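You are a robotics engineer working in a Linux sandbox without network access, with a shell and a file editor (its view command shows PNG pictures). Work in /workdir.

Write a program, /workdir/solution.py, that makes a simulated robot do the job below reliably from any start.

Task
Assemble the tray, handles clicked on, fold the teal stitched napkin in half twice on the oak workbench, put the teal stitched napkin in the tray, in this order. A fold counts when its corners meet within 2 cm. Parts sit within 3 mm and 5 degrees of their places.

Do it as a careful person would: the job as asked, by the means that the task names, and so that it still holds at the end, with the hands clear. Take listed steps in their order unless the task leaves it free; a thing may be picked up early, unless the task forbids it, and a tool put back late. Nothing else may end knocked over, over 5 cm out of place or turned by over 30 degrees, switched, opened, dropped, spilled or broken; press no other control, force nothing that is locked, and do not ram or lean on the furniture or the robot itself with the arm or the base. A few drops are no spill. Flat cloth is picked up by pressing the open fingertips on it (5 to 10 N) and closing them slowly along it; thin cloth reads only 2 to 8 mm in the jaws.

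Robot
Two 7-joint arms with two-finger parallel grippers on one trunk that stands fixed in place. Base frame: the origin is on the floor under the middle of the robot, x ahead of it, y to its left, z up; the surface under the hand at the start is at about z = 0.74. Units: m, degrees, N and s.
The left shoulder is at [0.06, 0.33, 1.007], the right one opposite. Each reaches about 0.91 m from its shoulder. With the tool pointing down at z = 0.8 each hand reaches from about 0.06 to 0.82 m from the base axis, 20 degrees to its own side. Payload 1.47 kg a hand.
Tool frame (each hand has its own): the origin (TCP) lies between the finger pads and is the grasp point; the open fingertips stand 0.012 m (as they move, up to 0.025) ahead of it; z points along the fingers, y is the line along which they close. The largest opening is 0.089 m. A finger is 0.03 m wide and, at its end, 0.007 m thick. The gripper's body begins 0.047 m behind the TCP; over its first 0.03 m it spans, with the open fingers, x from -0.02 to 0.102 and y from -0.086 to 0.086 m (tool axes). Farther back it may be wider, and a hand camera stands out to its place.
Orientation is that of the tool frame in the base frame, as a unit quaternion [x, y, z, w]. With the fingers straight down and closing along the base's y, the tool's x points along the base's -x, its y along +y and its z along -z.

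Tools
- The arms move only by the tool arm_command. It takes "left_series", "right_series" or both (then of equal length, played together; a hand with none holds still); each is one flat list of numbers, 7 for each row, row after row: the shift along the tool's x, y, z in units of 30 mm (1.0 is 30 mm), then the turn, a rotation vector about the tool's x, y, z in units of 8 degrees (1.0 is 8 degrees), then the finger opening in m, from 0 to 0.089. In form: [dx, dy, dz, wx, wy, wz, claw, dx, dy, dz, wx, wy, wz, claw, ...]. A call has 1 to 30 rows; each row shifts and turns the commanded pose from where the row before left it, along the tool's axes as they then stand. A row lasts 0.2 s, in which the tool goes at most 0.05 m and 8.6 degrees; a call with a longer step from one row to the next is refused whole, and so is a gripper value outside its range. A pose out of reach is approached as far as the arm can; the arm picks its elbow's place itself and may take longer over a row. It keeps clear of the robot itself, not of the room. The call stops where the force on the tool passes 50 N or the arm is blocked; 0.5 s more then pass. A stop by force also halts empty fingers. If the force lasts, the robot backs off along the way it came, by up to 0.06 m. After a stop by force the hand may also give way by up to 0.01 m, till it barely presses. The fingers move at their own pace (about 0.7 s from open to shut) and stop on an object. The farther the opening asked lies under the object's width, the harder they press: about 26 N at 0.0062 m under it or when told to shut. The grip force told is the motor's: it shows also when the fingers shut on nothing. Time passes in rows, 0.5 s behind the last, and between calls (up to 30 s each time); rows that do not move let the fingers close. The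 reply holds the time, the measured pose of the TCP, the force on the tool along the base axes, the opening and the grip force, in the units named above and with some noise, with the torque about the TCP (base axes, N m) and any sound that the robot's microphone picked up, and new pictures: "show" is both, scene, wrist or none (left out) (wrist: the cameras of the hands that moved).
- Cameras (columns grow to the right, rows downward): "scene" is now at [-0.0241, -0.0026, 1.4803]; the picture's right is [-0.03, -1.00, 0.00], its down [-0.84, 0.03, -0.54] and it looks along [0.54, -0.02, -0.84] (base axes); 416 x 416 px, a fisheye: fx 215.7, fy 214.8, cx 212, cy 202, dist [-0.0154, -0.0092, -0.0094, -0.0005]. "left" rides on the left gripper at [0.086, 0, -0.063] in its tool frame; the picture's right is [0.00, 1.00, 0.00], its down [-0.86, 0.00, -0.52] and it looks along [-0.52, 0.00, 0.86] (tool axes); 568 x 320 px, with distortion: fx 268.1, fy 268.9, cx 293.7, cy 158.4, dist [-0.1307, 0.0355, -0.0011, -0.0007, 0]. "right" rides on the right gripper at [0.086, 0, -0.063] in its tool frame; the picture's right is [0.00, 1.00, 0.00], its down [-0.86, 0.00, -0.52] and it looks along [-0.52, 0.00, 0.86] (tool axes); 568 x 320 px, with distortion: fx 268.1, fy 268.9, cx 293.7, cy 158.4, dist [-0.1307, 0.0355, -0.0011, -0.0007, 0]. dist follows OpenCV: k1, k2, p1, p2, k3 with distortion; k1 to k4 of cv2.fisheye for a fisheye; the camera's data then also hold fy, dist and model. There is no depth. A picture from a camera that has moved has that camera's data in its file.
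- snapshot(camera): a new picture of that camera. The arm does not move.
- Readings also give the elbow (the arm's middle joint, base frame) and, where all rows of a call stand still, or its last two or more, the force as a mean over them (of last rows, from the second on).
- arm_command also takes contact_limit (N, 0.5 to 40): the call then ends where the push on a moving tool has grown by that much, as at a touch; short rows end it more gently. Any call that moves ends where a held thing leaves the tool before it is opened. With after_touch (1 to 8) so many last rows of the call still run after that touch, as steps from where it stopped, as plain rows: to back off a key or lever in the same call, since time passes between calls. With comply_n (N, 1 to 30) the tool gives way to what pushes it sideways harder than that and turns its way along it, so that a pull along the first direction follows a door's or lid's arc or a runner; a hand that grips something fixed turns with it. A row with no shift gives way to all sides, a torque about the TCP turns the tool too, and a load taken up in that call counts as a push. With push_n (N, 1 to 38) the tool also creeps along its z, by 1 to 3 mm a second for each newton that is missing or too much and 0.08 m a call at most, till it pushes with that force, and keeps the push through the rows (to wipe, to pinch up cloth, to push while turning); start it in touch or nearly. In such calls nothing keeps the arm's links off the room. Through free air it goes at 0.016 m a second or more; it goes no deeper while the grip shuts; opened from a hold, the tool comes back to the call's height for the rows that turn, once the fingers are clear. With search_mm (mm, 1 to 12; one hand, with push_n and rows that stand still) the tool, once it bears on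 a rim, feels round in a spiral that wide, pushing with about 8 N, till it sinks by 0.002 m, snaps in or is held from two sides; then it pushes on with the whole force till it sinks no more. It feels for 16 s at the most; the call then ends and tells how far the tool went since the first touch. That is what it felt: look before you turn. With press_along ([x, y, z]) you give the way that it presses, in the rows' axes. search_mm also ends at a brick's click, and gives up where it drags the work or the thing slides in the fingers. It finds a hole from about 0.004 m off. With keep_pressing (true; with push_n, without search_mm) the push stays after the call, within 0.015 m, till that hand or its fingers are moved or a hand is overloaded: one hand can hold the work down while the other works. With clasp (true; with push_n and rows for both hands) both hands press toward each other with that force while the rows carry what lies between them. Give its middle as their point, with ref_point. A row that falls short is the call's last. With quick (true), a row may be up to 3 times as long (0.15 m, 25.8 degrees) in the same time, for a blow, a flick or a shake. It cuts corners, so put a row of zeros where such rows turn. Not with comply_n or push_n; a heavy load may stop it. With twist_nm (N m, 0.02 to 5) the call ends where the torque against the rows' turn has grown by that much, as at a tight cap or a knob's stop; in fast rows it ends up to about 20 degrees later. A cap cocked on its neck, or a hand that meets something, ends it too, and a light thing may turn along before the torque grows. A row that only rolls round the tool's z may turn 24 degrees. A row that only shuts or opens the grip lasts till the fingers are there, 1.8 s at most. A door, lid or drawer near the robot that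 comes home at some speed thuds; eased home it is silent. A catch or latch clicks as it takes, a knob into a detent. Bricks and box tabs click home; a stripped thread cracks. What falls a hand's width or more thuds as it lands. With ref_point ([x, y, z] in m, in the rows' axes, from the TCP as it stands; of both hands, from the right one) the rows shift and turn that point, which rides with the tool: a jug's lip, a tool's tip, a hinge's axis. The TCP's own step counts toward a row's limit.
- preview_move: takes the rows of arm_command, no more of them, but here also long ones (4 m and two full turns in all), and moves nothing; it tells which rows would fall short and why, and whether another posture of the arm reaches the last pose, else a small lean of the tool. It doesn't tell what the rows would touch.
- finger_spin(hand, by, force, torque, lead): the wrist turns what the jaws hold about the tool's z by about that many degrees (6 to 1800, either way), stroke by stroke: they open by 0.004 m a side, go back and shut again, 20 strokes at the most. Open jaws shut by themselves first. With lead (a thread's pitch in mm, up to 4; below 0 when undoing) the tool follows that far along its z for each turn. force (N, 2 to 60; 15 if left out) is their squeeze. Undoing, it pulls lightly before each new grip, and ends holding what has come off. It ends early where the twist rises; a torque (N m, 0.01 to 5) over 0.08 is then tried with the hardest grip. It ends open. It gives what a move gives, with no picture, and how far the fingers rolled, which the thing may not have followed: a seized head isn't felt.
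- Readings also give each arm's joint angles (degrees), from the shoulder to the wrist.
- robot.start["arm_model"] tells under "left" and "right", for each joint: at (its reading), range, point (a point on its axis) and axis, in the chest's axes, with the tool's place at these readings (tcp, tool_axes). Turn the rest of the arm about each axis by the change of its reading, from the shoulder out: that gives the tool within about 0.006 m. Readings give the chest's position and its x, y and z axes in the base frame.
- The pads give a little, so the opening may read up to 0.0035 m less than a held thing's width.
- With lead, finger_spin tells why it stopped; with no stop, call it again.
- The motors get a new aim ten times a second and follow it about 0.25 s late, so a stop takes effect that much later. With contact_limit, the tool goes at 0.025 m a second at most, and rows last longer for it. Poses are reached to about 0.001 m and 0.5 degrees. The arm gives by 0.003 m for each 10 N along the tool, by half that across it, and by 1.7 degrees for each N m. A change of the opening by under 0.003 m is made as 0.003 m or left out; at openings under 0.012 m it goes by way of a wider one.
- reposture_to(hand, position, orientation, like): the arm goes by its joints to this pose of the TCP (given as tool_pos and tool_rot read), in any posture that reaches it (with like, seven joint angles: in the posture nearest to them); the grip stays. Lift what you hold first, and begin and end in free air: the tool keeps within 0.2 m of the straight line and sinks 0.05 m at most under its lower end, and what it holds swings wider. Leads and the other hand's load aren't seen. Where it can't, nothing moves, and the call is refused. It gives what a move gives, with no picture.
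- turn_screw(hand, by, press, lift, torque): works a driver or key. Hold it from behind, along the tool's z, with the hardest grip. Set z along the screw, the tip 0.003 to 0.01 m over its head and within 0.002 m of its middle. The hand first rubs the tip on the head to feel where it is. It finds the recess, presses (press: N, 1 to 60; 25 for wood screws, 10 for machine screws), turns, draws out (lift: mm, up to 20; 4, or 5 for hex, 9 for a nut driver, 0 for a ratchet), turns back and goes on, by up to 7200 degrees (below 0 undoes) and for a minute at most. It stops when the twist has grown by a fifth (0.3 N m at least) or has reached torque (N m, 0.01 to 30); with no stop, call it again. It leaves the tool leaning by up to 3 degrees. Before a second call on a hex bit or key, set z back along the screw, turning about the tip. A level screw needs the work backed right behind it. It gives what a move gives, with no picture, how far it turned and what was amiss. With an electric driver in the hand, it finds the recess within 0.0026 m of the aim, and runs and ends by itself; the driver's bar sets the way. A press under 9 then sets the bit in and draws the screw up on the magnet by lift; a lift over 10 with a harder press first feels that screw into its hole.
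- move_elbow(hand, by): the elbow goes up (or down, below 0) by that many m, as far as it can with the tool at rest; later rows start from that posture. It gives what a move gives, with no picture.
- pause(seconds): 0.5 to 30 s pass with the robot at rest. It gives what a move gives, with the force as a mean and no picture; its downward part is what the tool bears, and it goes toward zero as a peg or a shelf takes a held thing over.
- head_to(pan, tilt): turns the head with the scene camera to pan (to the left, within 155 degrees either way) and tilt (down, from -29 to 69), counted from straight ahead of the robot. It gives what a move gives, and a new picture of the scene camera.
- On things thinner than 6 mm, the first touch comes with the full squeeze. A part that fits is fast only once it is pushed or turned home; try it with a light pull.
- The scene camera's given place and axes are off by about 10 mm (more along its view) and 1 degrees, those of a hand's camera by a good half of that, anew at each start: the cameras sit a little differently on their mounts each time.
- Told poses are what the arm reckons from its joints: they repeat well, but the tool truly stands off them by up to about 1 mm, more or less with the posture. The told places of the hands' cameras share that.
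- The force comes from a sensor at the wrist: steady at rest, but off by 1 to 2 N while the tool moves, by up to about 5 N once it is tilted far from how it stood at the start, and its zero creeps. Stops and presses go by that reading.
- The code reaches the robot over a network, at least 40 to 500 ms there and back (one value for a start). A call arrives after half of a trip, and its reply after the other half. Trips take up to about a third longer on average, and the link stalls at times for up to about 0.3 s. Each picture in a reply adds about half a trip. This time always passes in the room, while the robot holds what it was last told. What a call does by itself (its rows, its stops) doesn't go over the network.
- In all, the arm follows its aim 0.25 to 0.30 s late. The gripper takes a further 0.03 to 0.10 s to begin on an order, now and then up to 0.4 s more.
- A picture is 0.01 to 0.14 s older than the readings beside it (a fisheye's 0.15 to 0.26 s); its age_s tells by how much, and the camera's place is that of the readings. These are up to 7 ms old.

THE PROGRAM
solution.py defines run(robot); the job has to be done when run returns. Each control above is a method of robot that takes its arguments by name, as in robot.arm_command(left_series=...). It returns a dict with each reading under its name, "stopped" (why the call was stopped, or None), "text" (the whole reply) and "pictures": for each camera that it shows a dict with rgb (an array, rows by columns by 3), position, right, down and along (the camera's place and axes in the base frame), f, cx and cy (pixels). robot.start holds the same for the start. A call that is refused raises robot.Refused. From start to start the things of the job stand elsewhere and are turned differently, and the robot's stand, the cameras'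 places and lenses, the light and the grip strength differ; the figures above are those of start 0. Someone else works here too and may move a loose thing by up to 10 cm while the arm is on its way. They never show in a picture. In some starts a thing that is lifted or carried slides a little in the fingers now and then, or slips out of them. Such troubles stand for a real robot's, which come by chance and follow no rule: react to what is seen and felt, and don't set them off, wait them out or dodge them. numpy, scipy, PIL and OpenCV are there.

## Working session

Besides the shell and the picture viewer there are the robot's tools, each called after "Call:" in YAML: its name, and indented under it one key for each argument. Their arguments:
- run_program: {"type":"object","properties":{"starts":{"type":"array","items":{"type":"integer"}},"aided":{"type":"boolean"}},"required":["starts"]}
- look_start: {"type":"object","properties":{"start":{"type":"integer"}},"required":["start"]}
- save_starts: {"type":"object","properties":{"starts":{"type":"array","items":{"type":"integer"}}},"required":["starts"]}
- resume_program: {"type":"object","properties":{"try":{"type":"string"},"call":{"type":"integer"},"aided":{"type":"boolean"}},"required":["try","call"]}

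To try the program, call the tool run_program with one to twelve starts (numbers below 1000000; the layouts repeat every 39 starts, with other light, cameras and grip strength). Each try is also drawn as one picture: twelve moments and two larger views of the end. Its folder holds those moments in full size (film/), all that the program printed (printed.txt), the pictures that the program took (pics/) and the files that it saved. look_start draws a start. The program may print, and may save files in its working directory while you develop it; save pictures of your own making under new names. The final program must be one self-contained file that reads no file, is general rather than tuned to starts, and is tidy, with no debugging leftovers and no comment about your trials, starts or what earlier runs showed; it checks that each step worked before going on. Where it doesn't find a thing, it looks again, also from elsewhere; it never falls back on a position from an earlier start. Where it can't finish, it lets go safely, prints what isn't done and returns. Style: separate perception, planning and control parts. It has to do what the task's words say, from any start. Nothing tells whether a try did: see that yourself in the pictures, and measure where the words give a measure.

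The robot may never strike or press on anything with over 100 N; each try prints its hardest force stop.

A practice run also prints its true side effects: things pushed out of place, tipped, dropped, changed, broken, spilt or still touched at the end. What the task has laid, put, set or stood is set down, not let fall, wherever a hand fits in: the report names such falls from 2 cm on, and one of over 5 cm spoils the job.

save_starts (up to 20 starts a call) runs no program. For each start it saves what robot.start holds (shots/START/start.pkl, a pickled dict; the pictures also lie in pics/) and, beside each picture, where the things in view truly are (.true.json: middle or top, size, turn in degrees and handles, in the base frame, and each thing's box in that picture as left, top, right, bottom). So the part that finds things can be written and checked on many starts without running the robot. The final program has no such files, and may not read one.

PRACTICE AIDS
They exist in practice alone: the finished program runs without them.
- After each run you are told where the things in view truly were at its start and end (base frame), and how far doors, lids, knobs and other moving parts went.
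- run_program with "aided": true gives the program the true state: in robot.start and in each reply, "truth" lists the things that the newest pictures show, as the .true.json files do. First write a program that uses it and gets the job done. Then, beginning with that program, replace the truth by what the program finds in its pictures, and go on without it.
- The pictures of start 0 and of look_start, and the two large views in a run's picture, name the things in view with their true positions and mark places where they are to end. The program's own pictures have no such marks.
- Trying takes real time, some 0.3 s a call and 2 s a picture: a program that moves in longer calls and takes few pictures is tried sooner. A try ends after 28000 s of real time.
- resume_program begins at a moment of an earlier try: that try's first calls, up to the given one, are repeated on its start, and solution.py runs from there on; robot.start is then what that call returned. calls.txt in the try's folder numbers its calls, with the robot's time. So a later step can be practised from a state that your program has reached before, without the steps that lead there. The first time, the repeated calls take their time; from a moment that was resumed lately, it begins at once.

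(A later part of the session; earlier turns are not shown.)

Call:
run_program:
  starts: [1007,1008,1030,1033,1021,1001,1004,1013,1009,1012,1003,1027]
  aided: true

```text
start 1007: the program ran to its end; ended at 281 s after 134 calls; force stops 0; side effects: none; picture: runs/069_start1007/film.png
truly, at the start (base frame, m): notched tray side middle [0.638, -0.12, 0.767], turned 0.0 degrees; plain tray side middle [0.638, -0.166, 0.763], turned 0.0 degrees; notched tray side middle [0.638, -0.212, 0.767], turned 0.0 degrees; plain tray side middle [0.638, -0.258, 0.763], turned 0.0 degrees; brass handle middle [0.678, -0.37, 0.748], turned -46.0 degrees; brass handle middle [0.52, -0.302, 0.748], turned -77.0 degrees; teal stitched napkin middle [0.581, 0.319, 0.741], its own corners [[0.732, 0.224, 0.741], [0.68, 0.462, 0.742], [0.438, 0.412, 0.741], [0.491, 0.173, 0.743]], 100% lying open; oak workbench top [0.648, -0.29, 0.74], turned -90.0 degrees; tray top [0.638, 0.025, 0.754], turned -90.0 degrees; tray parts board middle [0.638, -0.11, 0.751], turned -90.0 degrees; napkin tray middle [0.638, 0.025, 0.75], turned -90.0 degrees
truly, at the end (base frame, m): notched tray side middle [0.638, -0.12, 0.767], turned 0.0 degrees; plain tray side middle [0.638, -0.166, 0.763], turned 0.0 degrees; notched tray side middle [0.638, -0.212, 0.767], turned 0.0 degrees; plain tray side middle [0.638, -0.258, 0.763], turned 0.0 degrees; brass handle middle [0.52, -0.302, 0.748], turned -77.0 degrees; teal stitched napkin middle [0.399, 0.269, 0.746], its own corners [[0.343, 0.248, 0.741], [0.343, 0.219, 0.747], [0.346, 0.211, 0.744], [0.346, 0.206, 0.745]], 25% lying open; oak workbench top [0.648, -0.29, 0.74], turned -90.0 degrees; tray top [0.638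, 0.025, 0.754], turned -90.0 degrees; napkin tray middle [0.638, 0.025, 0.75], turned -90.0 degrees

start 1008: the program ran to its end; ended at 428 s after 172 calls; force stops 0; side effects: none; picture: runs/069_start1008/film.png
truly, at the start (base frame, m): notched tray side middle [0.638, -0.17, 0.767], turned 0.0 degrees; plain tray side middle [0.638, -0.216, 0.763], turned 0.0 degrees; notched tray side middle [0.638, -0.262, 0.767], turned 0.0 degrees; plain tray side middle [0.638, -0.308, 0.763], turned 0.0 degrees; brass handle middle [0.688, -0.238, 0.764], turned -4.0 degrees; brass handle middle [0.567, -0.393, 0.75], turned -41.0 degrees; teal stitched napkin middle [0.648, 0.294, 0.741], its own corners [[0.814, 0.228, 0.741], [0.718, 0.453, 0.742], [0.49, 0.358, 0.741], [0.587, 0.134, 0.743]], 100% lying open; oak workbench top [0.648, -0.34, 0.74], turned -90.0 degrees; tray top [0.638, -0.025, 0.754], turned -90.0 degrees; tray parts board middle [0.638, -0.16, 0.751], turned -90.0 degrees; napkin tray middle [0.638, -0.025, 0.75], turned -90.0 degrees
truly, at the end (base frame, m): notched tray side middle [0.638, -0.17, 0.767], turned 0.0 degrees; plain tray side middle [0.638, -0.216, 0.763], turned 0.0 degrees; notched tray side middle [0.638, -0.262, 0.767], turned 0.0 degrees; plain tray side middle [0.638, -0.308, 0.763], turned 0.0 degrees; brass handle middle [0.567, -0.393, 0.75], turned -41.0 degrees; teal stitched napkin middle [0.405, 0.21, 0.745], its own corners [[0.354, 0.169, 0.741], [0.354, 0.151, 0.752], [0.357, 0.143, 0.747], [0.354, 0.143, 0.746]], 26% lying open; oak workbench top [0.648, -0.34, 0.74], turned -90.0 degrees; tray top [0.638, -0.025, 0.754], turned -90.0 degrees; napkin tray middle [0.638,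 -0.025, 0.75], turned -90.0 degrees

start 1030: the program ran to its end; ended at 424 s after 180 calls; force stops 0; side effects: none; picture: runs/069_start1030/film.png
truly, at the start (base frame, m): notched tray side middle [0.688, -0.27, 0.767], turned 0.0 degrees; plain tray side middle [0.688, -0.316, 0.763], turned 0.0 degrees; notched tray side middle [0.688, -0.362, 0.767], turned 0.0 degrees; plain tray side middle [0.688, -0.408, 0.763], turned 0.0 degrees; brass handle middle [0.762, -0.494, 0.75], turned -5.0 degrees; brass handle middle [0.584, -0.502, 0.75], turned -127.0 degrees; teal stitched napkin middle [0.745, 0.173, 0.741], its own corners [[0.827, 0.014, 0.741], [0.903, 0.246, 0.742], [0.669, 0.325, 0.741], [0.593, 0.093, 0.743]], 100% lying open; oak workbench top [0.698, -0.44, 0.74], turned -90.0 degrees; tray top [0.688, -0.125, 0.754], turned -90.0 degrees; napkin tray middle [0.688, -0.125, 0.75], turned -90.0 degrees
truly, at the end (base frame, m): notched tray side middle [0.688, -0.27, 0.767], turned 0.0 degrees; plain tray side middle [0.688, -0.316, 0.763], turned 0.0 degrees; notched tray side middle [0.688, -0.362, 0.767], turned 0.0 degrees; plain tray side middle [0.688, -0.408, 0.763], turned 0.0 degrees; brass handle middle [0.584, -0.502, 0.75], turned -127.0 degrees; teal stitched napkin middle [0.4, 0.141, 0.746], its own corners [[0.351, 0.187, 0.741], [0.34, 0.083, 0.75], [0.344, 0.087, 0.741], [0.371, 0.138, 0.74]], 26% lying open; oak workbench top [0.698, -0.44, 0.74], turned -90.0 degrees; tray top [0.688, -0.125, 0.754], turned -90.0 degrees; tray parts board middle [0.688, -0.26, 0.751], turned -90.0 degrees

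start 1033: the program ran to its end; ended at 425 s after 184 calls; force stops 0; side effects: none; picture: runs/069_start1033/film.png
truly, at the start (base frame, m): notched tray side middle [0.588, -0.17, 0.767], turned 0.0 degrees; plain tray side middle [0.588, -0.216, 0.763], turned 0.0 degrees; notched tray side middle [0.588, -0.262, 0.767], turned 0.0 degrees; plain tray side middle [0.588, -0.308, 0.763], turned 0.0 degrees; brass handle middle [0.742, -0.368, 0.744], turned -120.0 degrees; brass handle middle [0.47, -0.368, 0.749], turned -149.0 degrees; teal stitched napkin middle [0.633, 0.275, 0.741], its own corners [[0.797, 0.204, 0.741], [0.709, 0.431, 0.742], [0.478, 0.345, 0.741], [0.566, 0.117, 0.743]], 100% lying open; oak workbench top [0.598, -0.34, 0.74], turned -90.0 degrees; tray top [0.588, -0.025, 0.754], turned -90.0 degrees; napkin tray middle [0.588, -0.025, 0.75], turned -90.0 degrees; tray parts board middle [0.588, -0.16, 0.751], turned -90.0 degrees
truly, at the end (base frame, m): notched tray side middle [0.588, -0.17, 0.767], turned 0.0 degrees; plain tray side middle [0.588, -0.216, 0.763], turned 0.0 degrees; notched tray side middle [0.588, -0.262, 0.767], turned 0.0 degrees; plain tray side middle [0.588, -0.308, 0.763], turned 0.0 degrees; brass handle middle [0.47, -0.368, 0.749], turned -149.0 degrees; teal stitched napkin middle [0.4, 0.224, 0.746], its own corners [[0.351, 0.214, 0.741], [0.332, 0.178, 0.746], [0.335, 0.168, 0.743], [0.358, 0.17, 0.742]], 26% lying open; oak workbench top [0.598, -0.34, 0.74], turned -90.0 degrees; tray top [0.588, -0.025, 0.754], turned -90.0 degrees; napkin tray middle [0.588, -0.025, 0.75], turned -90.0 degrees; tray parts board middle [0.588, -0.16, 0.751], turned -90.0 degrees

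start 1021: the program ran to its end; ended at 346 s after 150 calls; force stops 0; side effects: none; picture: runs/069_start1021/film.png
truly, at the start (base frame, m): notched tray side middle [0.588, -0.22, 0.767], turned 0.0 degrees; plain tray side middle [0.588, -0.266, 0.763], turned 0.0 degrees; notched tray side middle [0.588, -0.312, 0.767], turned 0.0 degrees; plain tray side middle [0.588, -0.358, 0.763], turned 0.0 degrees; brass handle middle [0.609, -0.177, 0.757], turned -108.0 degrees; brass handle middle [0.479, -0.405, 0.75], turned -11.0 degrees; teal stitched napkin middle [0.559, 0.209, 0.741], its own corners [[0.667, 0.066, 0.741], [0.703, 0.308, 0.742], [0.459, 0.346, 0.741], [0.424, 0.104, 0.743]], 100% lying open; oak workbench top [0.598, -0.39, 0.74], turned -90.0 degrees; tray top [0.588, -0.075, 0.754], turned -90.0 degrees; napkin tray middle [0.588, -0.075, 0.75], turned -90.0 degrees
truly, at the end (base frame, m): notched tray side middle [0.588, -0.22, 0.767], turned 0.0 degrees; plain tray side middle [0.588, -0.266, 0.763], turned 0.0 degrees; notched tray side middle [0.588, -0.312, 0.767], turned 0.0 degrees; plain tray side middle [0.588, -0.358, 0.763], turned 0.0 degrees; brass handle middle [0.479, -0.405, 0.75], turned -11.0 degrees; teal stitched napkin middle [0.403, 0.179, 0.745], its own corners [[0.349, 0.145, 0.741], [0.342, 0.132, 0.749], [0.353, 0.115, 0.744], [0.349, 0.116, 0.744]], 26% lying open; oak workbench top [0.598, -0.39, 0.74], turned -90.0 degrees; tray top [0.588, -0.075, 0.754], turned -90.0 degrees; napkin tray middle [0.588, -0.075, 0.75], turned -90.0 degrees; tray parts board middle [0.588, -0.21, 0.751], turned -90.0 degrees

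start 1001: the program ran to its end; ended at 381 s after 158 calls; force stops 0; side effects: none; picture: runs/069_start1001/film.png
truly, at the start (base frame, m): notched tray side middle [0.688, -0.12, 0.767], turned 0.0 degrees; plain tray side middle [0.688, -0.166, 0.763], turned 0.0 degrees; notched tray side middle [0.688, -0.212, 0.767], turned 0.0 degrees; plain tray side middle [0.688, -0.258, 0.763], turned 0.0 degrees; brass handle middle [0.76, -0.419, 0.744], turned 0.0 degrees; brass handle middle [0.618, -0.29, 0.75], turned -179.0 degrees; teal stitched napkin middle [0.702, 0.335, 0.741], its own corners [[0.848, 0.231, 0.741], [0.809, 0.472, 0.742], [0.565, 0.435, 0.741], [0.603, 0.194, 0.743]], 100% lying open; oak workbench top [0.698, -0.29, 0.74], turned -90.0 degrees; tray top [0.688, 0.025, 0.754], turned -90.0 degrees; napkin tray middle [0.688, 0.025, 0.75], turned -90.0 degrees
truly, at the end (base frame, m): notched tray side middle [0.688, -0.12, 0.767], turned 0.0 degrees; plain tray side middle [0.688, -0.166, 0.763], turned 0.0 degrees; notched tray side middle [0.688, -0.212, 0.767], turned 0.0 degrees; plain tray side middle [0.688, -0.258, 0.763], turned 0.0 degrees; teal stitched napkin middle [0.403, 0.214, 0.748], its own corners [[0.346, 0.207, 0.741], [0.356, 0.159, 0.749], [0.357, 0.153, 0.745], [0.349, 0.159, 0.744]], 24% lying open; oak workbench top [0.698, -0.29, 0.74], turned -90.0 degrees; tray top [0.688, 0.025, 0.754], turned -90.0 degrees; napkin tray middle [0.688, 0.025, 0.75], turned -90.0 degrees

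start 1004: the program ran to its end; ended at 383 s after 170 calls; force stops 0; side effects: none; picture: runs/069_start1004/film.png
truly, at the start (base frame, m): notched tray side middle [0.688, -0.22, 0.767], turned 0.0 degrees; plain tray side middle [0.688, -0.266, 0.763], turned 0.0 degrees; notched tray side middle [0.688, -0.312, 0.767], turned 0.0 degrees; plain tray side middle [0.688, -0.358, 0.763], turned 0.0 degrees; brass handle middle [0.711, -0.244, 0.75], turned -4.0 degrees; brass handle middle [0.662, -0.448, 0.75], turned -177.0 degrees; teal stitched napkin middle [0.642, 0.268, 0.741], its own corners [[0.789, 0.165, 0.741], [0.748, 0.406, 0.742], [0.504, 0.367, 0.741], [0.545, 0.126, 0.743]], 100% lying open; oak workbench top [0.698, -0.39, 0.74], turned -90.0 degrees; tray top [0.688, -0.075, 0.754], turned -90.0 degrees
truly, at the end (base frame, m): notched tray side middle [0.688, -0.22, 0.767], turned 0.0 degrees; plain tray side middle [0.688, -0.266, 0.763], turned 0.0 degrees; notched tray side middle [0.688, -0.312, 0.767], turned 0.0 degrees; plain tray side middle [0.688, -0.358, 0.763], turned 0.0 degrees; teal stitched napkin middle [0.391, 0.13, 0.746], its own corners [[0.344, 0.107, 0.74], [0.334, 0.075, 0.746], [0.339, 0.065, 0.744], [0.346, 0.096, 0.743]], 26% lying open; oak workbench top [0.698, -0.39, 0.74], turned -90.0 degrees; tray top [0.688, -0.075, 0.754], turned -90.0 degrees; tray parts board middle [0.688, -0.21, 0.751], turned -90.0 degrees; napkin tray middle [0.688, -0.075, 0.75], turned -90.0 degrees

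start 1013: the program ran to its end; ended at 348 s after 145 calls; force stops 0; side effects: none; picture: runs/069_start1013/film.png
truly, at the start (base frame, m): notched tray side middle [0.588, -0.22, 0.767], turned 0.0 degrees; plain tray side middle [0.588, -0.266, 0.763], turned 0.0 degrees; notched tray side middle [0.588, -0.312, 0.767], turned 0.0 degrees; plain tray side middle [0.588, -0.358, 0.763], turned 0.0 degrees; brass handle middle [0.684, -0.529, 0.744], turned 111.0 degrees; brass handle middle [0.485, -0.404, 0.75], turned 67.0 degrees; teal stitched napkin middle [0.637, 0.259, 0.741], its own corners [[0.779, 0.15, 0.741], [0.749, 0.393, 0.742], [0.503, 0.364, 0.741], [0.534, 0.122, 0.743]], 100% lying open; oak workbench top [0.598, -0.39, 0.74], turned -90.0 degrees; tray top [0.588, -0.075, 0.754], turned -90.0 degrees; napkin tray middle [0.588, -0.075, 0.75], turned -90.0 degrees
truly, at the end (base frame, m): notched tray side middle [0.588, -0.22, 0.767], turned 0.0 degrees; plain tray side middle [0.588, -0.266, 0.763], turned 0.0 degrees; notched tray side middle [0.588, -0.312, 0.767], turned 0.0 degrees; plain tray side middle [0.588, -0.358, 0.763], turned 0.0 degrees; brass handle middle [0.485, -0.404, 0.75], turned 67.0 degrees; teal stitched napkin middle [0.404, 0.125, 0.748], its own corners [[0.349, 0.128, 0.741], [0.362, 0.06, 0.746], [0.364, 0.059, 0.743], [0.363, 0.06, 0.742]], 23% lying open; oak workbench top [0.598, -0.39, 0.74], turned -90.0 degrees; tray top [0.588, -0.075, 0.754], turned -90.0 degrees; napkin tray middle [0.588, -0.075, 0.75], turned -90.0 degrees; tray parts board middle [0.588, -0.21, 0.751], turned -90.0 degrees

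start 1009: the program ran to its end; ended at 389 s after 187 calls; force stops 0; side effects: none; picture: runs/069_start1009/film.png
truly, at the start (base frame, m): notched tray side middle [0.588, -0.17, 0.767], turned 0.0 degrees; plain tray side middle [0.588, -0.216, 0.763], turned 0.0 degrees; notched tray side middle [0.588, -0.262, 0.767], turned 0.0 degrees; plain tray side middle [0.588, -0.308, 0.763], turned 0.0 degrees; brass handle middle [0.648, -0.483, 0.744], turned 136.0 degrees; brass handle middle [0.53, -0.418, 0.748], turned 174.0 degrees; teal stitched napkin middle [0.615, 0.316, 0.741], its own corners [[0.74, 0.188, 0.741], [0.745, 0.432, 0.742], [0.498, 0.439, 0.741], [0.493, 0.195, 0.743]], 100% lying open; oak workbench top [0.598, -0.34, 0.74], turned -90.0 degrees; tray top [0.588, -0.025, 0.754], turned -90.0 degrees; tray parts board middle [0.588, -0.16, 0.751], turned -90.0 degrees; napkin tray middle [0.588, -0.025, 0.75], turned -90.0 degrees
truly, at the end (base frame, m): notched tray side middle [0.588, -0.17, 0.767], turned 0.0 degrees; plain tray side middle [0.588, -0.216, 0.763], turned 0.0 degrees; notched tray side middle [0.588, -0.262, 0.767], turned 0.0 degrees; plain tray side middle [0.588, -0.308, 0.763], turned 0.0 degrees; brass handle middle [0.53, -0.418, 0.748], turned 174.0 degrees; teal stitched napkin middle [0.4, 0.241, 0.747], its own corners [[0.362, 0.291, 0.741], [0.337, 0.191, 0.747], [0.342, 0.178, 0.742], [0.358, 0.193, 0.741]], 25% lying open; oak workbench top [0.598, -0.34, 0.74], turned -90.0 degrees; tray top [0.588, -0.025, 0.754], turned -90.0 degrees; napkin tray middle [0.588, -0.025, 0.75], turned -90.0 degrees; tray parts board middle [0.588, -0.16, 0.751], turned -90.0 degrees

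start 1012: the program ran to its end; ended at 340 s after 168 calls; force stops 0; side effects: none; picture: runs/069_start1012/film.png
truly, at the start (base frame, m): notched tray side middle [0.588, -0.17, 0.767], turned 0.0 degrees; plain tray side middle [0.588, -0.216, 0.763], turned 0.0 degrees; notched tray side middle [0.588, -0.262, 0.767], turned 0.0 degrees; plain tray side middle [0.588, -0.308, 0.763], turned 0.0 degrees; brass handle middle [0.648, -0.419, 0.748], turned 168.0 degrees; brass handle middle [0.578, -0.427, 0.747], turned -51.0 degrees; teal stitched napkin middle [0.633, 0.295, 0.741], its own corners [[0.772, 0.182, 0.741], [0.748, 0.425, 0.742], [0.502, 0.403, 0.741], [0.526, 0.16, 0.743]], 100% lying open; oak workbench top [0.598, -0.34, 0.74], turned -90.0 degrees; tray top [0.588, -0.025, 0.754], turned -90.0 degrees; tray parts board middle [0.588, -0.16, 0.751], turned -90.0 degrees; napkin tray middle [0.588, -0.025, 0.75], turned -90.0 degrees
truly, at the end (base frame, m): notched tray side middle [0.588, -0.17, 0.767], turned 0.0 degrees; plain tray side middle [0.588, -0.216, 0.763], turned 0.0 degrees; notched tray side middle [0.588, -0.262, 0.767], turned 0.0 degrees; plain tray side middle [0.588, -0.308, 0.763], turned 0.0 degrees; brass handle middle [0.578, -0.427, 0.747], turned -51.0 degrees; teal stitched napkin middle [0.399, 0.231, 0.747], its own corners [[0.363, 0.282, 0.742], [0.339, 0.179, 0.748], [0.347, 0.167, 0.742], [0.367, 0.171, 0.742]], 25% lying open; oak workbench top [0.598, -0.34, 0.74], turned -90.0 degrees; tray top [0.588, -0.025, 0.754], turned -90.0 degrees; napkin tray middle [0.588, -0.025, 0.75], turned -90.0 degrees; tray parts board middle [0.588, -0.16, 0.751], turned -90.0 degrees

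start 1003: the program ran to its end; ended at 332 s after 170 calls; force stops 0; side effects: none; picture: runs/069_start1003/film.png
truly, at the start (base frame, m): notched tray side middle [0.688, -0.22, 0.767], turned 0.0 degrees; plain tray side middle [0.688, -0.266, 0.763], turned 0.0 degrees; notched tray side middle [0.688, -0.312, 0.767], turned 0.0 degrees; plain tray side middle [0.688, -0.358, 0.763], turned 0.0 degrees; brass handle middle [0.774, -0.397, 0.75], turned 38.0 degrees; brass handle middle [0.612, -0.443, 0.75], turned -71.0 degrees; teal stitched napkin middle [0.705, 0.242, 0.741], its own corners [[0.85, 0.137, 0.741], [0.813, 0.378, 0.742], [0.568, 0.343, 0.741], [0.606, 0.101, 0.743]], 100% lying open; oak workbench top [0.698, -0.39, 0.74], turned -90.0 degrees; tray top [0.688, -0.075, 0.754], turned -90.0 degrees; tray parts board middle [0.688, -0.21, 0.751], turned -90.0 degrees; napkin tray middle [0.688, -0.075, 0.75], turned -90.0 degrees
truly, at the end (base frame, m): notched tray side middle [0.688, -0.22, 0.767], turned 0.0 degrees; plain tray side middle [0.688, -0.266, 0.763], turned 0.0 degrees; notched tray side middle [0.688, -0.312, 0.767], turned 0.0 degrees; plain tray side middle [0.688, -0.358, 0.763], turned 0.0 degrees; teal stitched napkin middle [0.398, 0.186, 0.747], its own corners [[0.357, 0.229, 0.74], [0.333, 0.14, 0.747], [0.337, 0.127, 0.743], [0.355, 0.133, 0.742]], 26% lying open; oak workbench top [0.698, -0.39, 0.74], turned -90.0 degrees; tray top [0.688, -0.075, 0.754], turned -90.0 degrees; tray parts board middle [0.688, -0.21, 0.751], turned -90.0 degrees

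start 1027: the program ran to its end; ended at 327 s after 148 calls; force stops 0; side effects: none; picture: runs/069_start1027/film.png
truly, at the start (base frame, m): notched tray side middle [0.588, -0.22, 0.767], turned 0.0 degrees; plain tray side middle [0.588, -0.266, 0.763], turned 0.0 degrees; notched tray side middle [0.588, -0.312, 0.767], turned 0.0 degrees; plain tray side middle [0.588, -0.358, 0.763], turned 0.0 degrees; brass handle middle [0.758, -0.283, 0.744], turned -58.0 degrees; brass handle middle [0.502, -0.395, 0.75], turned -167.0 degrees; teal stitched napkin middle [0.577, 0.235, 0.741], its own corners [[0.739, 0.159, 0.741], [0.658, 0.389, 0.742], [0.424, 0.31, 0.741], [0.505, 0.079, 0.743]], 100% lying open; oak workbench top [0.598, -0.39, 0.74], turned -90.0 degrees; tray top [0.588, -0.075, 0.754], turned -90.0 degrees; tray parts board middle [0.588, -0.21, 0.751], turned -90.0 degrees; napkin tray middle [0.588, -0.075, 0.75], turned -90.0 degrees
truly, at the end (base frame, m): notched tray side middle [0.588, -0.22, 0.767], turned 0.0 degrees; plain tray side middle [0.588, -0.266, 0.763], turned 0.0 degrees; notched tray side middle [0.588, -0.312, 0.767], turned 0.0 degrees; plain tray side middle [0.588, -0.358, 0.763], turned 0.0 degrees; brass handle middle [0.502, -0.395, 0.75], turned -167.0 degrees; teal stitched napkin middle [0.402, 0.186, 0.747], its own corners [[0.35, 0.179, 0.748], [0.339, 0.142, 0.746], [0.344, 0.128, 0.743], [0.341, 0.136, 0.742]], 25% lying open; oak workbench top [0.598, -0.39, 0.74], turned -90.0 degrees; tray top [0.588, -0.075, 0.754], turned -90.0 degrees; napkin tray middle [0.588, -0.075, 0.75], turned -90.0 degrees; tray parts board middle [0.588, -0.21, 0.751], turned -90.0 degrees
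```

```bash
cd /workdir; cat dev/tr.sh; dev/tr.sh 069; cat dev/x_c.py
```

```text
#!/bin/bash
for d in /workdir/runs/$1_start*; do echo "== ${d##*start} $(grep -h RESULT1 $d/log.txt | cut -d' ' -f4- | tr -d ' ')"; grep -hE "TRIAL|CRASH|Mishap|Error|Failed" $d/log.txt | sed 's/^\[[0-9 ]*\] //; s/TRIAL //' | cut -c1-150; done
== 1001 [[3,0],[0,0]]w[1.8,1.8]
[-34, 7, 89, 6] 10[[3,3,4],[4,-4,1],[3,-3,-1],[-3,3,2]]z16
w4.9 18[[3,-5,5],[5,-13,3],[3,4,-3],[-3,-4,2]]z16 d[-1,0] a0.98
w4.9 18[[3,-5,8],[5,-12,3],[3,5,-2],[-3,-4,2]]z16 d[-1,1] a0.97
w4.9 38[[4,-18,5],[6,-23,-2],[2,15,1],[-2,-15,-1]]z21 d[1,4] a0.93
w6.3 49[[2,-23,2],[5,-28,-2],[2,21,3],[-2,-21,-2]]z38 d[0,-8] a0.78
  iron 55[[9,-24,7],[10,-30,3],[-2,24,-1],[2,-24,2]]z23 a0.90
== 1003 [[5,1],[-1,1]]w[1.9,1.6]
[-34, 1, 78, 6] 16[[1,11,5],[2,-1,1],[3,-4,-1],[-3,4,2]]z15
w8.1 101[[-12,-41,4],[-12,-49,1],[6,49,-1],[-7,-49,0]]z25 d[-6,8] a0.91
  iron 110[[-16,-43,5],[-14,-55,1],[8,53,-1],[-9,-53,0]]z22 a0.96
w4.3 97[[-14,-37,5],[-14,-47,2],[5,48,-2],[-5,-48,1]]z25 d[-4,7] a0.91
  iron 109[[-19,-42,7],[-17,-53,2],[7,52,-1],[-7,-52,1]]z22 a0.96
w6.5 101[[-16,-42,6],[-13,-52,2],[-3,48,-1],[3,-48,1]]z22 d[-1,2] a0.93
w4.3 98[[-17,-41,5],[-11,-51,3],[-3,47,-2],[3,-47,2]]z23 d[-3,-1] a0.92
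  iron 104[[-23,-41,6],[-19,-54,2],[1,48,-1],[-1,-48,1]]z22 a0.96
== 1004 [[6,3],[-4,2]]w[2.0,3.6]
[-34, 2, 89, 6] 9[[4,3,4],[2,-6,1],[2,-3,-1],[-2,3,1]]z15
w7.1 10[[-1,2,5],[-1,-5,3],[3,-3,-1],[-4,3,2]]z22 d[1,2] a0.96
w7.7 10[[-1,2,6],[0,-7,3],[4,-3,-1],[-4,3,1]]z23 d[-4,2] a0.95
w6.8 11[[-3,0,5],[-2,-6,3],[5,-3,-1],[-5,3,0]]z27 d[1,-3] a0.92
  iron 13[[-2,-3,7],[2,-10,5],[4,-1,-1],[-4,2,2]]z22 a0.98
w6.8 27[[-11,-14,2],[-9,-23,-1],[3,1,0],[-3,-1,-1]]z30 d[-4,-8] a0.88
  iron 42[[-11,-27,4],[-6,-37,2],[-1,5,-2],[1,-6,1]]z20 a0.96
== 1007 [[2,0],[0,-1]]w[2.1,3.2]
[-34, 2, 89, 6] 17[[-1,13,4],[-1,5,2],[4,-3,-1],[-4,3,2]]z13
w5.5 35[[0,-8,6],[-1,-15,1],[2,18,-1],[-2,-17,0]]z19 d[-1,1] a0.93
w5.3 40[[-3,-12,2],[-3,-18,1],[3,20,-1],[-3,-20,1]]z34 d[2,3] a0.81
  iron 42[[-2,-8,4],[1,-16,1],[-2,21,-2],[1,-21,2]]z19 a0.89
== 1008 [[1,0],[0,-1]]w[2.9,1.5]
[-34, 7, 89, 6] 17[[-3,13,3],[-2,4,2],[3,-3,-1],[-3,3,1]]z15
w7.6 27[[-1,-5,6],[1,-13,2],[2,13,-2],[-2,-13,2]]z19 d[1,1] a0.94
w7.2 27[[0,-6,5],[1,-13,3],[2,13,-2],[-2,-13,2]]z20 d[2,-9] a0.87
  iron 27[[0,-5,7],[2,-13,2],[0,13,-3],[0,-13,2]]z18 a0.96
w6.1 27[[-1,-4,6],[1,-13,2],[1,13,-3],[-2,-13,2]]z20 d[0,-9] a0.88
  iron 27[[0,-5,8],[3,-13,2],[0,13,-3],[0,-13,2]]z17 a0.96
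w6.8 26[[-1,-5,6],[1,-13,3],[1,13,-2],[-2,-13,2]]z21 d[0,-10] a0.87
  iron 27[[0,-5,8],[3,-13,3],[0,13,-3],[0,-13,2]]z17 a0.96
== 1009 [[2,1],[-3,0]]w[3.6,3.6]
[-34, 7, 89, 6] 21[[-8,16,5],[-4,7,1],[2,-2,-1],[-2,2,2]]z14
w6.7 102[[-22,-44,5],[-21,-49,0],[5,49,0],[-5,-49,0]]z26 d[-5,6] a0.83
  iron 114[[-28,-47,5],[-24,-58,2],[8,51,0],[-8,-51,0]]z19 a0.92
w6.5 106[[-14,-51,5],[-9,-59,3],[-5,47,0],[5,-47,0]]z27 d[0,-3] a0.85
  iron 116[[-17,-54,6],[-11,-65,2],[-3,51,0],[3,-51,0]]z20 a0.93
w6.5 105[[-17,-52,4],[-12,-60,2],[-3,46,0],[3,-46,0]]z27 d[-1,-2] a0.86
  iron 115[[-19,-53,4],[-13,-64,1],[-1,49,-1],[1,-49,0]]z20 a0.93
w6.5 107[[-18,-51,5],[-14,-60,1],[-2,45,0],[2,-45,0]]z27 d[-1,-1] a0.86
  iron 115[[-23,-51,6],[-18,-64,1],[2,49,0],[-2,-49,0]]z20 a0.92
== 1012 [[2,0],[-2,0]]w[2.9,1.6]
[-34, 1, 78, 6] 16[[-4,11,5],[0,5,2],[2,-2,-1],[-2,2,1]]z15
w6.7 16[[-10,9,3],[-6,0,3],[3,3,-3],[-3,-3,3]]z25 d[-2,-5] a0.94
w7.7 18[[-13,7,2],[-7,-2,2],[1,7,-2],[-1,-6,2]]z23 d[0,-5] a0.94
w4.8 98[[-18,-38,4],[-10,-48,2],[3,49,-1],[-3,-49,1]]z26 d[0,-1] a0.88
  iron 114[[-19,-48,6],[-12,-59,2],[-5,55,-1],[5,-56,2]]z23 a0.95
w8.3 110[[-23,-44,4],[-15,-54,2],[-2,54,-1],[2,-54,1]]z24 d[-3,2] a0.91
  iron 116[[-26,-47,6],[-18,-59,0],[-2,55,0],[2,-55,0]]z23 a0.95
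== 1013 [[3,1],[-1,0]]w[2.0,2.4]
[-34, 7, 89, 6] 18[[-6,12,6],[-4,5,2],[3,-2,-1],[-3,2,1]]z14
w6.8 39[[-6,-13,3],[-5,-17,1],[4,19,0],[-4,-19,0]]z27 d[-3,-9] a0.83
  iron 38[[-7,-7,6],[-2,-17,0],[2,19,-1],[-2,-19,0]]z17 a0.96
w6.8 67[[-4,-30,4],[-1,-34,1],[2,33,-2],[-2,-33,1]]z32 d[-2,-2] a0.78
  iron 71[[6,-34,4],[8,-35,1],[-7,34,-1],[7,-34,0]]z21 a0.85
== 1021 [[2,0],[-1,-1]]w[2.4,3.2]
[-34, 2, 89, 6] 17[[0,12,3],[2,2,2],[4,-4,-1],[-3,3,2]]z15
w4.3 27[[-1,-2,7],[3,-14,2],[2,13,-1],[-2,-14,2]]z18 d[0,1] a0.96
w4.8 27[[-3,1,6],[3,-13,2],[2,13,-2],[-2,-13,2]]z20 d[0,0] a0.96
w4.8 27[[-4,2,6],[3,-14,2],[2,13,-2],[-2,-13,2]]z19 d[1,-3] a0.97
w8.4 30[[-7,2,7],[4,-16,2],[0,14,-1],[0,-14,2]]z20 d[-1,0] a0.96
== 1027 [[2,0],[-1,-1]]w[2.5,2.9]
[-34, 1, 78, 6] 16[[-2,10,4],[-1,-2,2],[3,-3,-1],[-3,4,2]]z16
w4.3 33[[-2,-7,7],[-2,-19,2],[3,13,-1],[-3,-13,2]]z20 d[-3,3] a0.97
w4.3 44[[-5,-12,5],[-1,-26,0],[3,18,2],[-4,-18,-1]]z19 d[0,6] a0.96
w7.2 51[[-7,-14,4],[-1,-30,1],[5,21,1],[-5,-21,0]]z20 d[-1,3] a0.95
w7.2 52[[-7,-16,1],[-2,-30,-2],[4,21,3],[-5,-21,-3]]z21 d[0,4] a0.94
== 1030 [[3,-1],[0,-1]]w[3.2,2.9]
[-34, 1, 78, 6] 15[[-4,8,4],[1,-3,1],[4,-3,-1],[-4,3,1]]z17
w9.0 103[[-25,-58,6],[-13,-58,-1],[2,42,-1],[-2,-42,0]]z26 d[-3,11] a0.85
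  iron 112[[-30,-64,6],[-22,-62,0],[1,43,0],[-1,-42,0]]z22 a0.92
w8.0 97[[-17,-68,5],[-10,-64,-3],[-6,28,-3],[6,-28,2]]z22 d[-3,6] a0.89
  iron 108[[-20,-77,8],[-14,-73,-1],[-7,30,-1],[7,-30,0]]z20 a0.94
w7.0 100[[-17,-72,7],[-13,-66,-1],[-8,26,-2],[8,-26,2]]z20 d[-2,3] a0.90
  iron 104[[-23,-74,7],[-18,-68,-1],[-8,28,-2],[8,-28,1]]z19 a0.93
w7.7 102[[-16,-78,7],[-12,-70,0],[-10,24,0],[10,-24,0]]z20 d[0,5] a0.91
  iron 105[[-21,-80,10],[-17,-76,1],[-10,24,1],[10,-24,0]]z18 a0.94
== 1033 [[5,1],[-2,1]]w[2.1,3.2]
[-34, 2, 89, 6] 16[[-4,11,7],[-4,2,2],[2,-2,-1],[-2,2,1]]z13
w7.6 87[[-8,-36,4],[-7,-43,1],[2,44,-1],[-2,-44,0]]z25 d[0,1] a0.90
  iron 93[[-12,-39,5],[-11,-46,2],[2,46,-1],[-2,-47,1]]z22 a0.95
w8.5 50[[-9,-18,3],[-8,-26,0],[-4,24,-1],[4,-25,0]]z24 d[0,3] a0.92
  iron 48[[-14,-16,4],[-13,-23,0],[-1,22,-1],[1,-22,0]]z21 a0.96
w8.5 51[[-13,-18,3],[-11,-27,0],[-4,24,-1],[4,-25,0]]z23 d[2,0] a0.93
  iron 52[[-16,-17,5],[-13,-27,1],[-3,24,-1],[3,-24,1]]z22 a0.96
w7.6 53[[-14,-19,3],[-11,-28,1],[-6,25,-1],[6,-26,1]]z23 d[-1,-2] a0.92
  iron 49[[-22,-14,4],[-19,-24,1],[-4,22,-1],[4,-22,0]]z22 a0.95
NapkinFolder.END_PINCHES=[(o,f,s+5*MM) for o,f,s in NapkinFolder.END_PINCHES]
def experiment(robot):
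    v=dict(x=-34,y=-4,back=10,n=4,op=89,f=6); v.update(variant()); op=v['op']*MM
    place=Workplace(robot); scout=Scout(place); tray,N=TrayBuilder(place,scout),NapkinFolder(place,scout)
    for arm in (place.left,place.right): arm.reposture(place.parking(arm))
    tray.retry(scout.find_kit); tray.retry(scout.calibrate_left)
    N.fold(); arm=place.left
    def state():
        C=corners(N.link); return f"{spread(C)} {imm(C-C[2:].mean(0))} z{_N['top']}".replace(' ','')
    goal=Pose([0.40,N.layout.open.p[1]+0.0,CLOTH_LEVEL]); sq=N.find(); print('TRIAL',[v[k] for k in('x','y','op','f')],state()); area=sq.area
    for k in range(v['n']):
        take=tool_on(sq.frame([v['x']*MM,v['y']*MM,2.5*MM]),sq.frame.yaw,op); give=goal@sq.frame.inv()@take
        N.hover(arm,take,op); N.pinch({arm:take},v['f'],4*MM)
        w=arm.width; give=give.raised(arm.pose.p[2]-take.p[2]); ahead=give.shifted(X*v['back']*MM)
        arm.move(arm.pose.raised(0.145),give.shifted([0.1,0,0.145]),ahead.raised(0.145),step=0.02,rest=3); w2=arm.width
        arm.move(ahead.raised(0.06),step=0.012)
        arm.feel_towards(give.raised(5*MM),5,5*MM)
        N.unpinch(); N.rise([arm],0.06)
        s=state(); N.last_seen=goal.p; sq=N.find()
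        print('TRIAL',f"w{w*1000:.1f} {s} d{imm(sq.frame.p-goal.p)[:2]} a{sq.area/area:.2f}".replace(', ',','))
        if sq.area<0.93*area:
            tool=tool_on(sq.frame([-0.034,0.022,4*MM]),sq.frame.yaw,0.012); N.hover(arm,tool,0.012); arm.move(tool.raised(4*MM)); N.spread([arm],WIDE_OPEN,0.33,4*MM)
            s=state(); sq=N.find(); print('TRIAL',f"  iron {s} a{sq.area/area:.2f}".replace(', ',','))
            if sq.area<0.9*area: break
```

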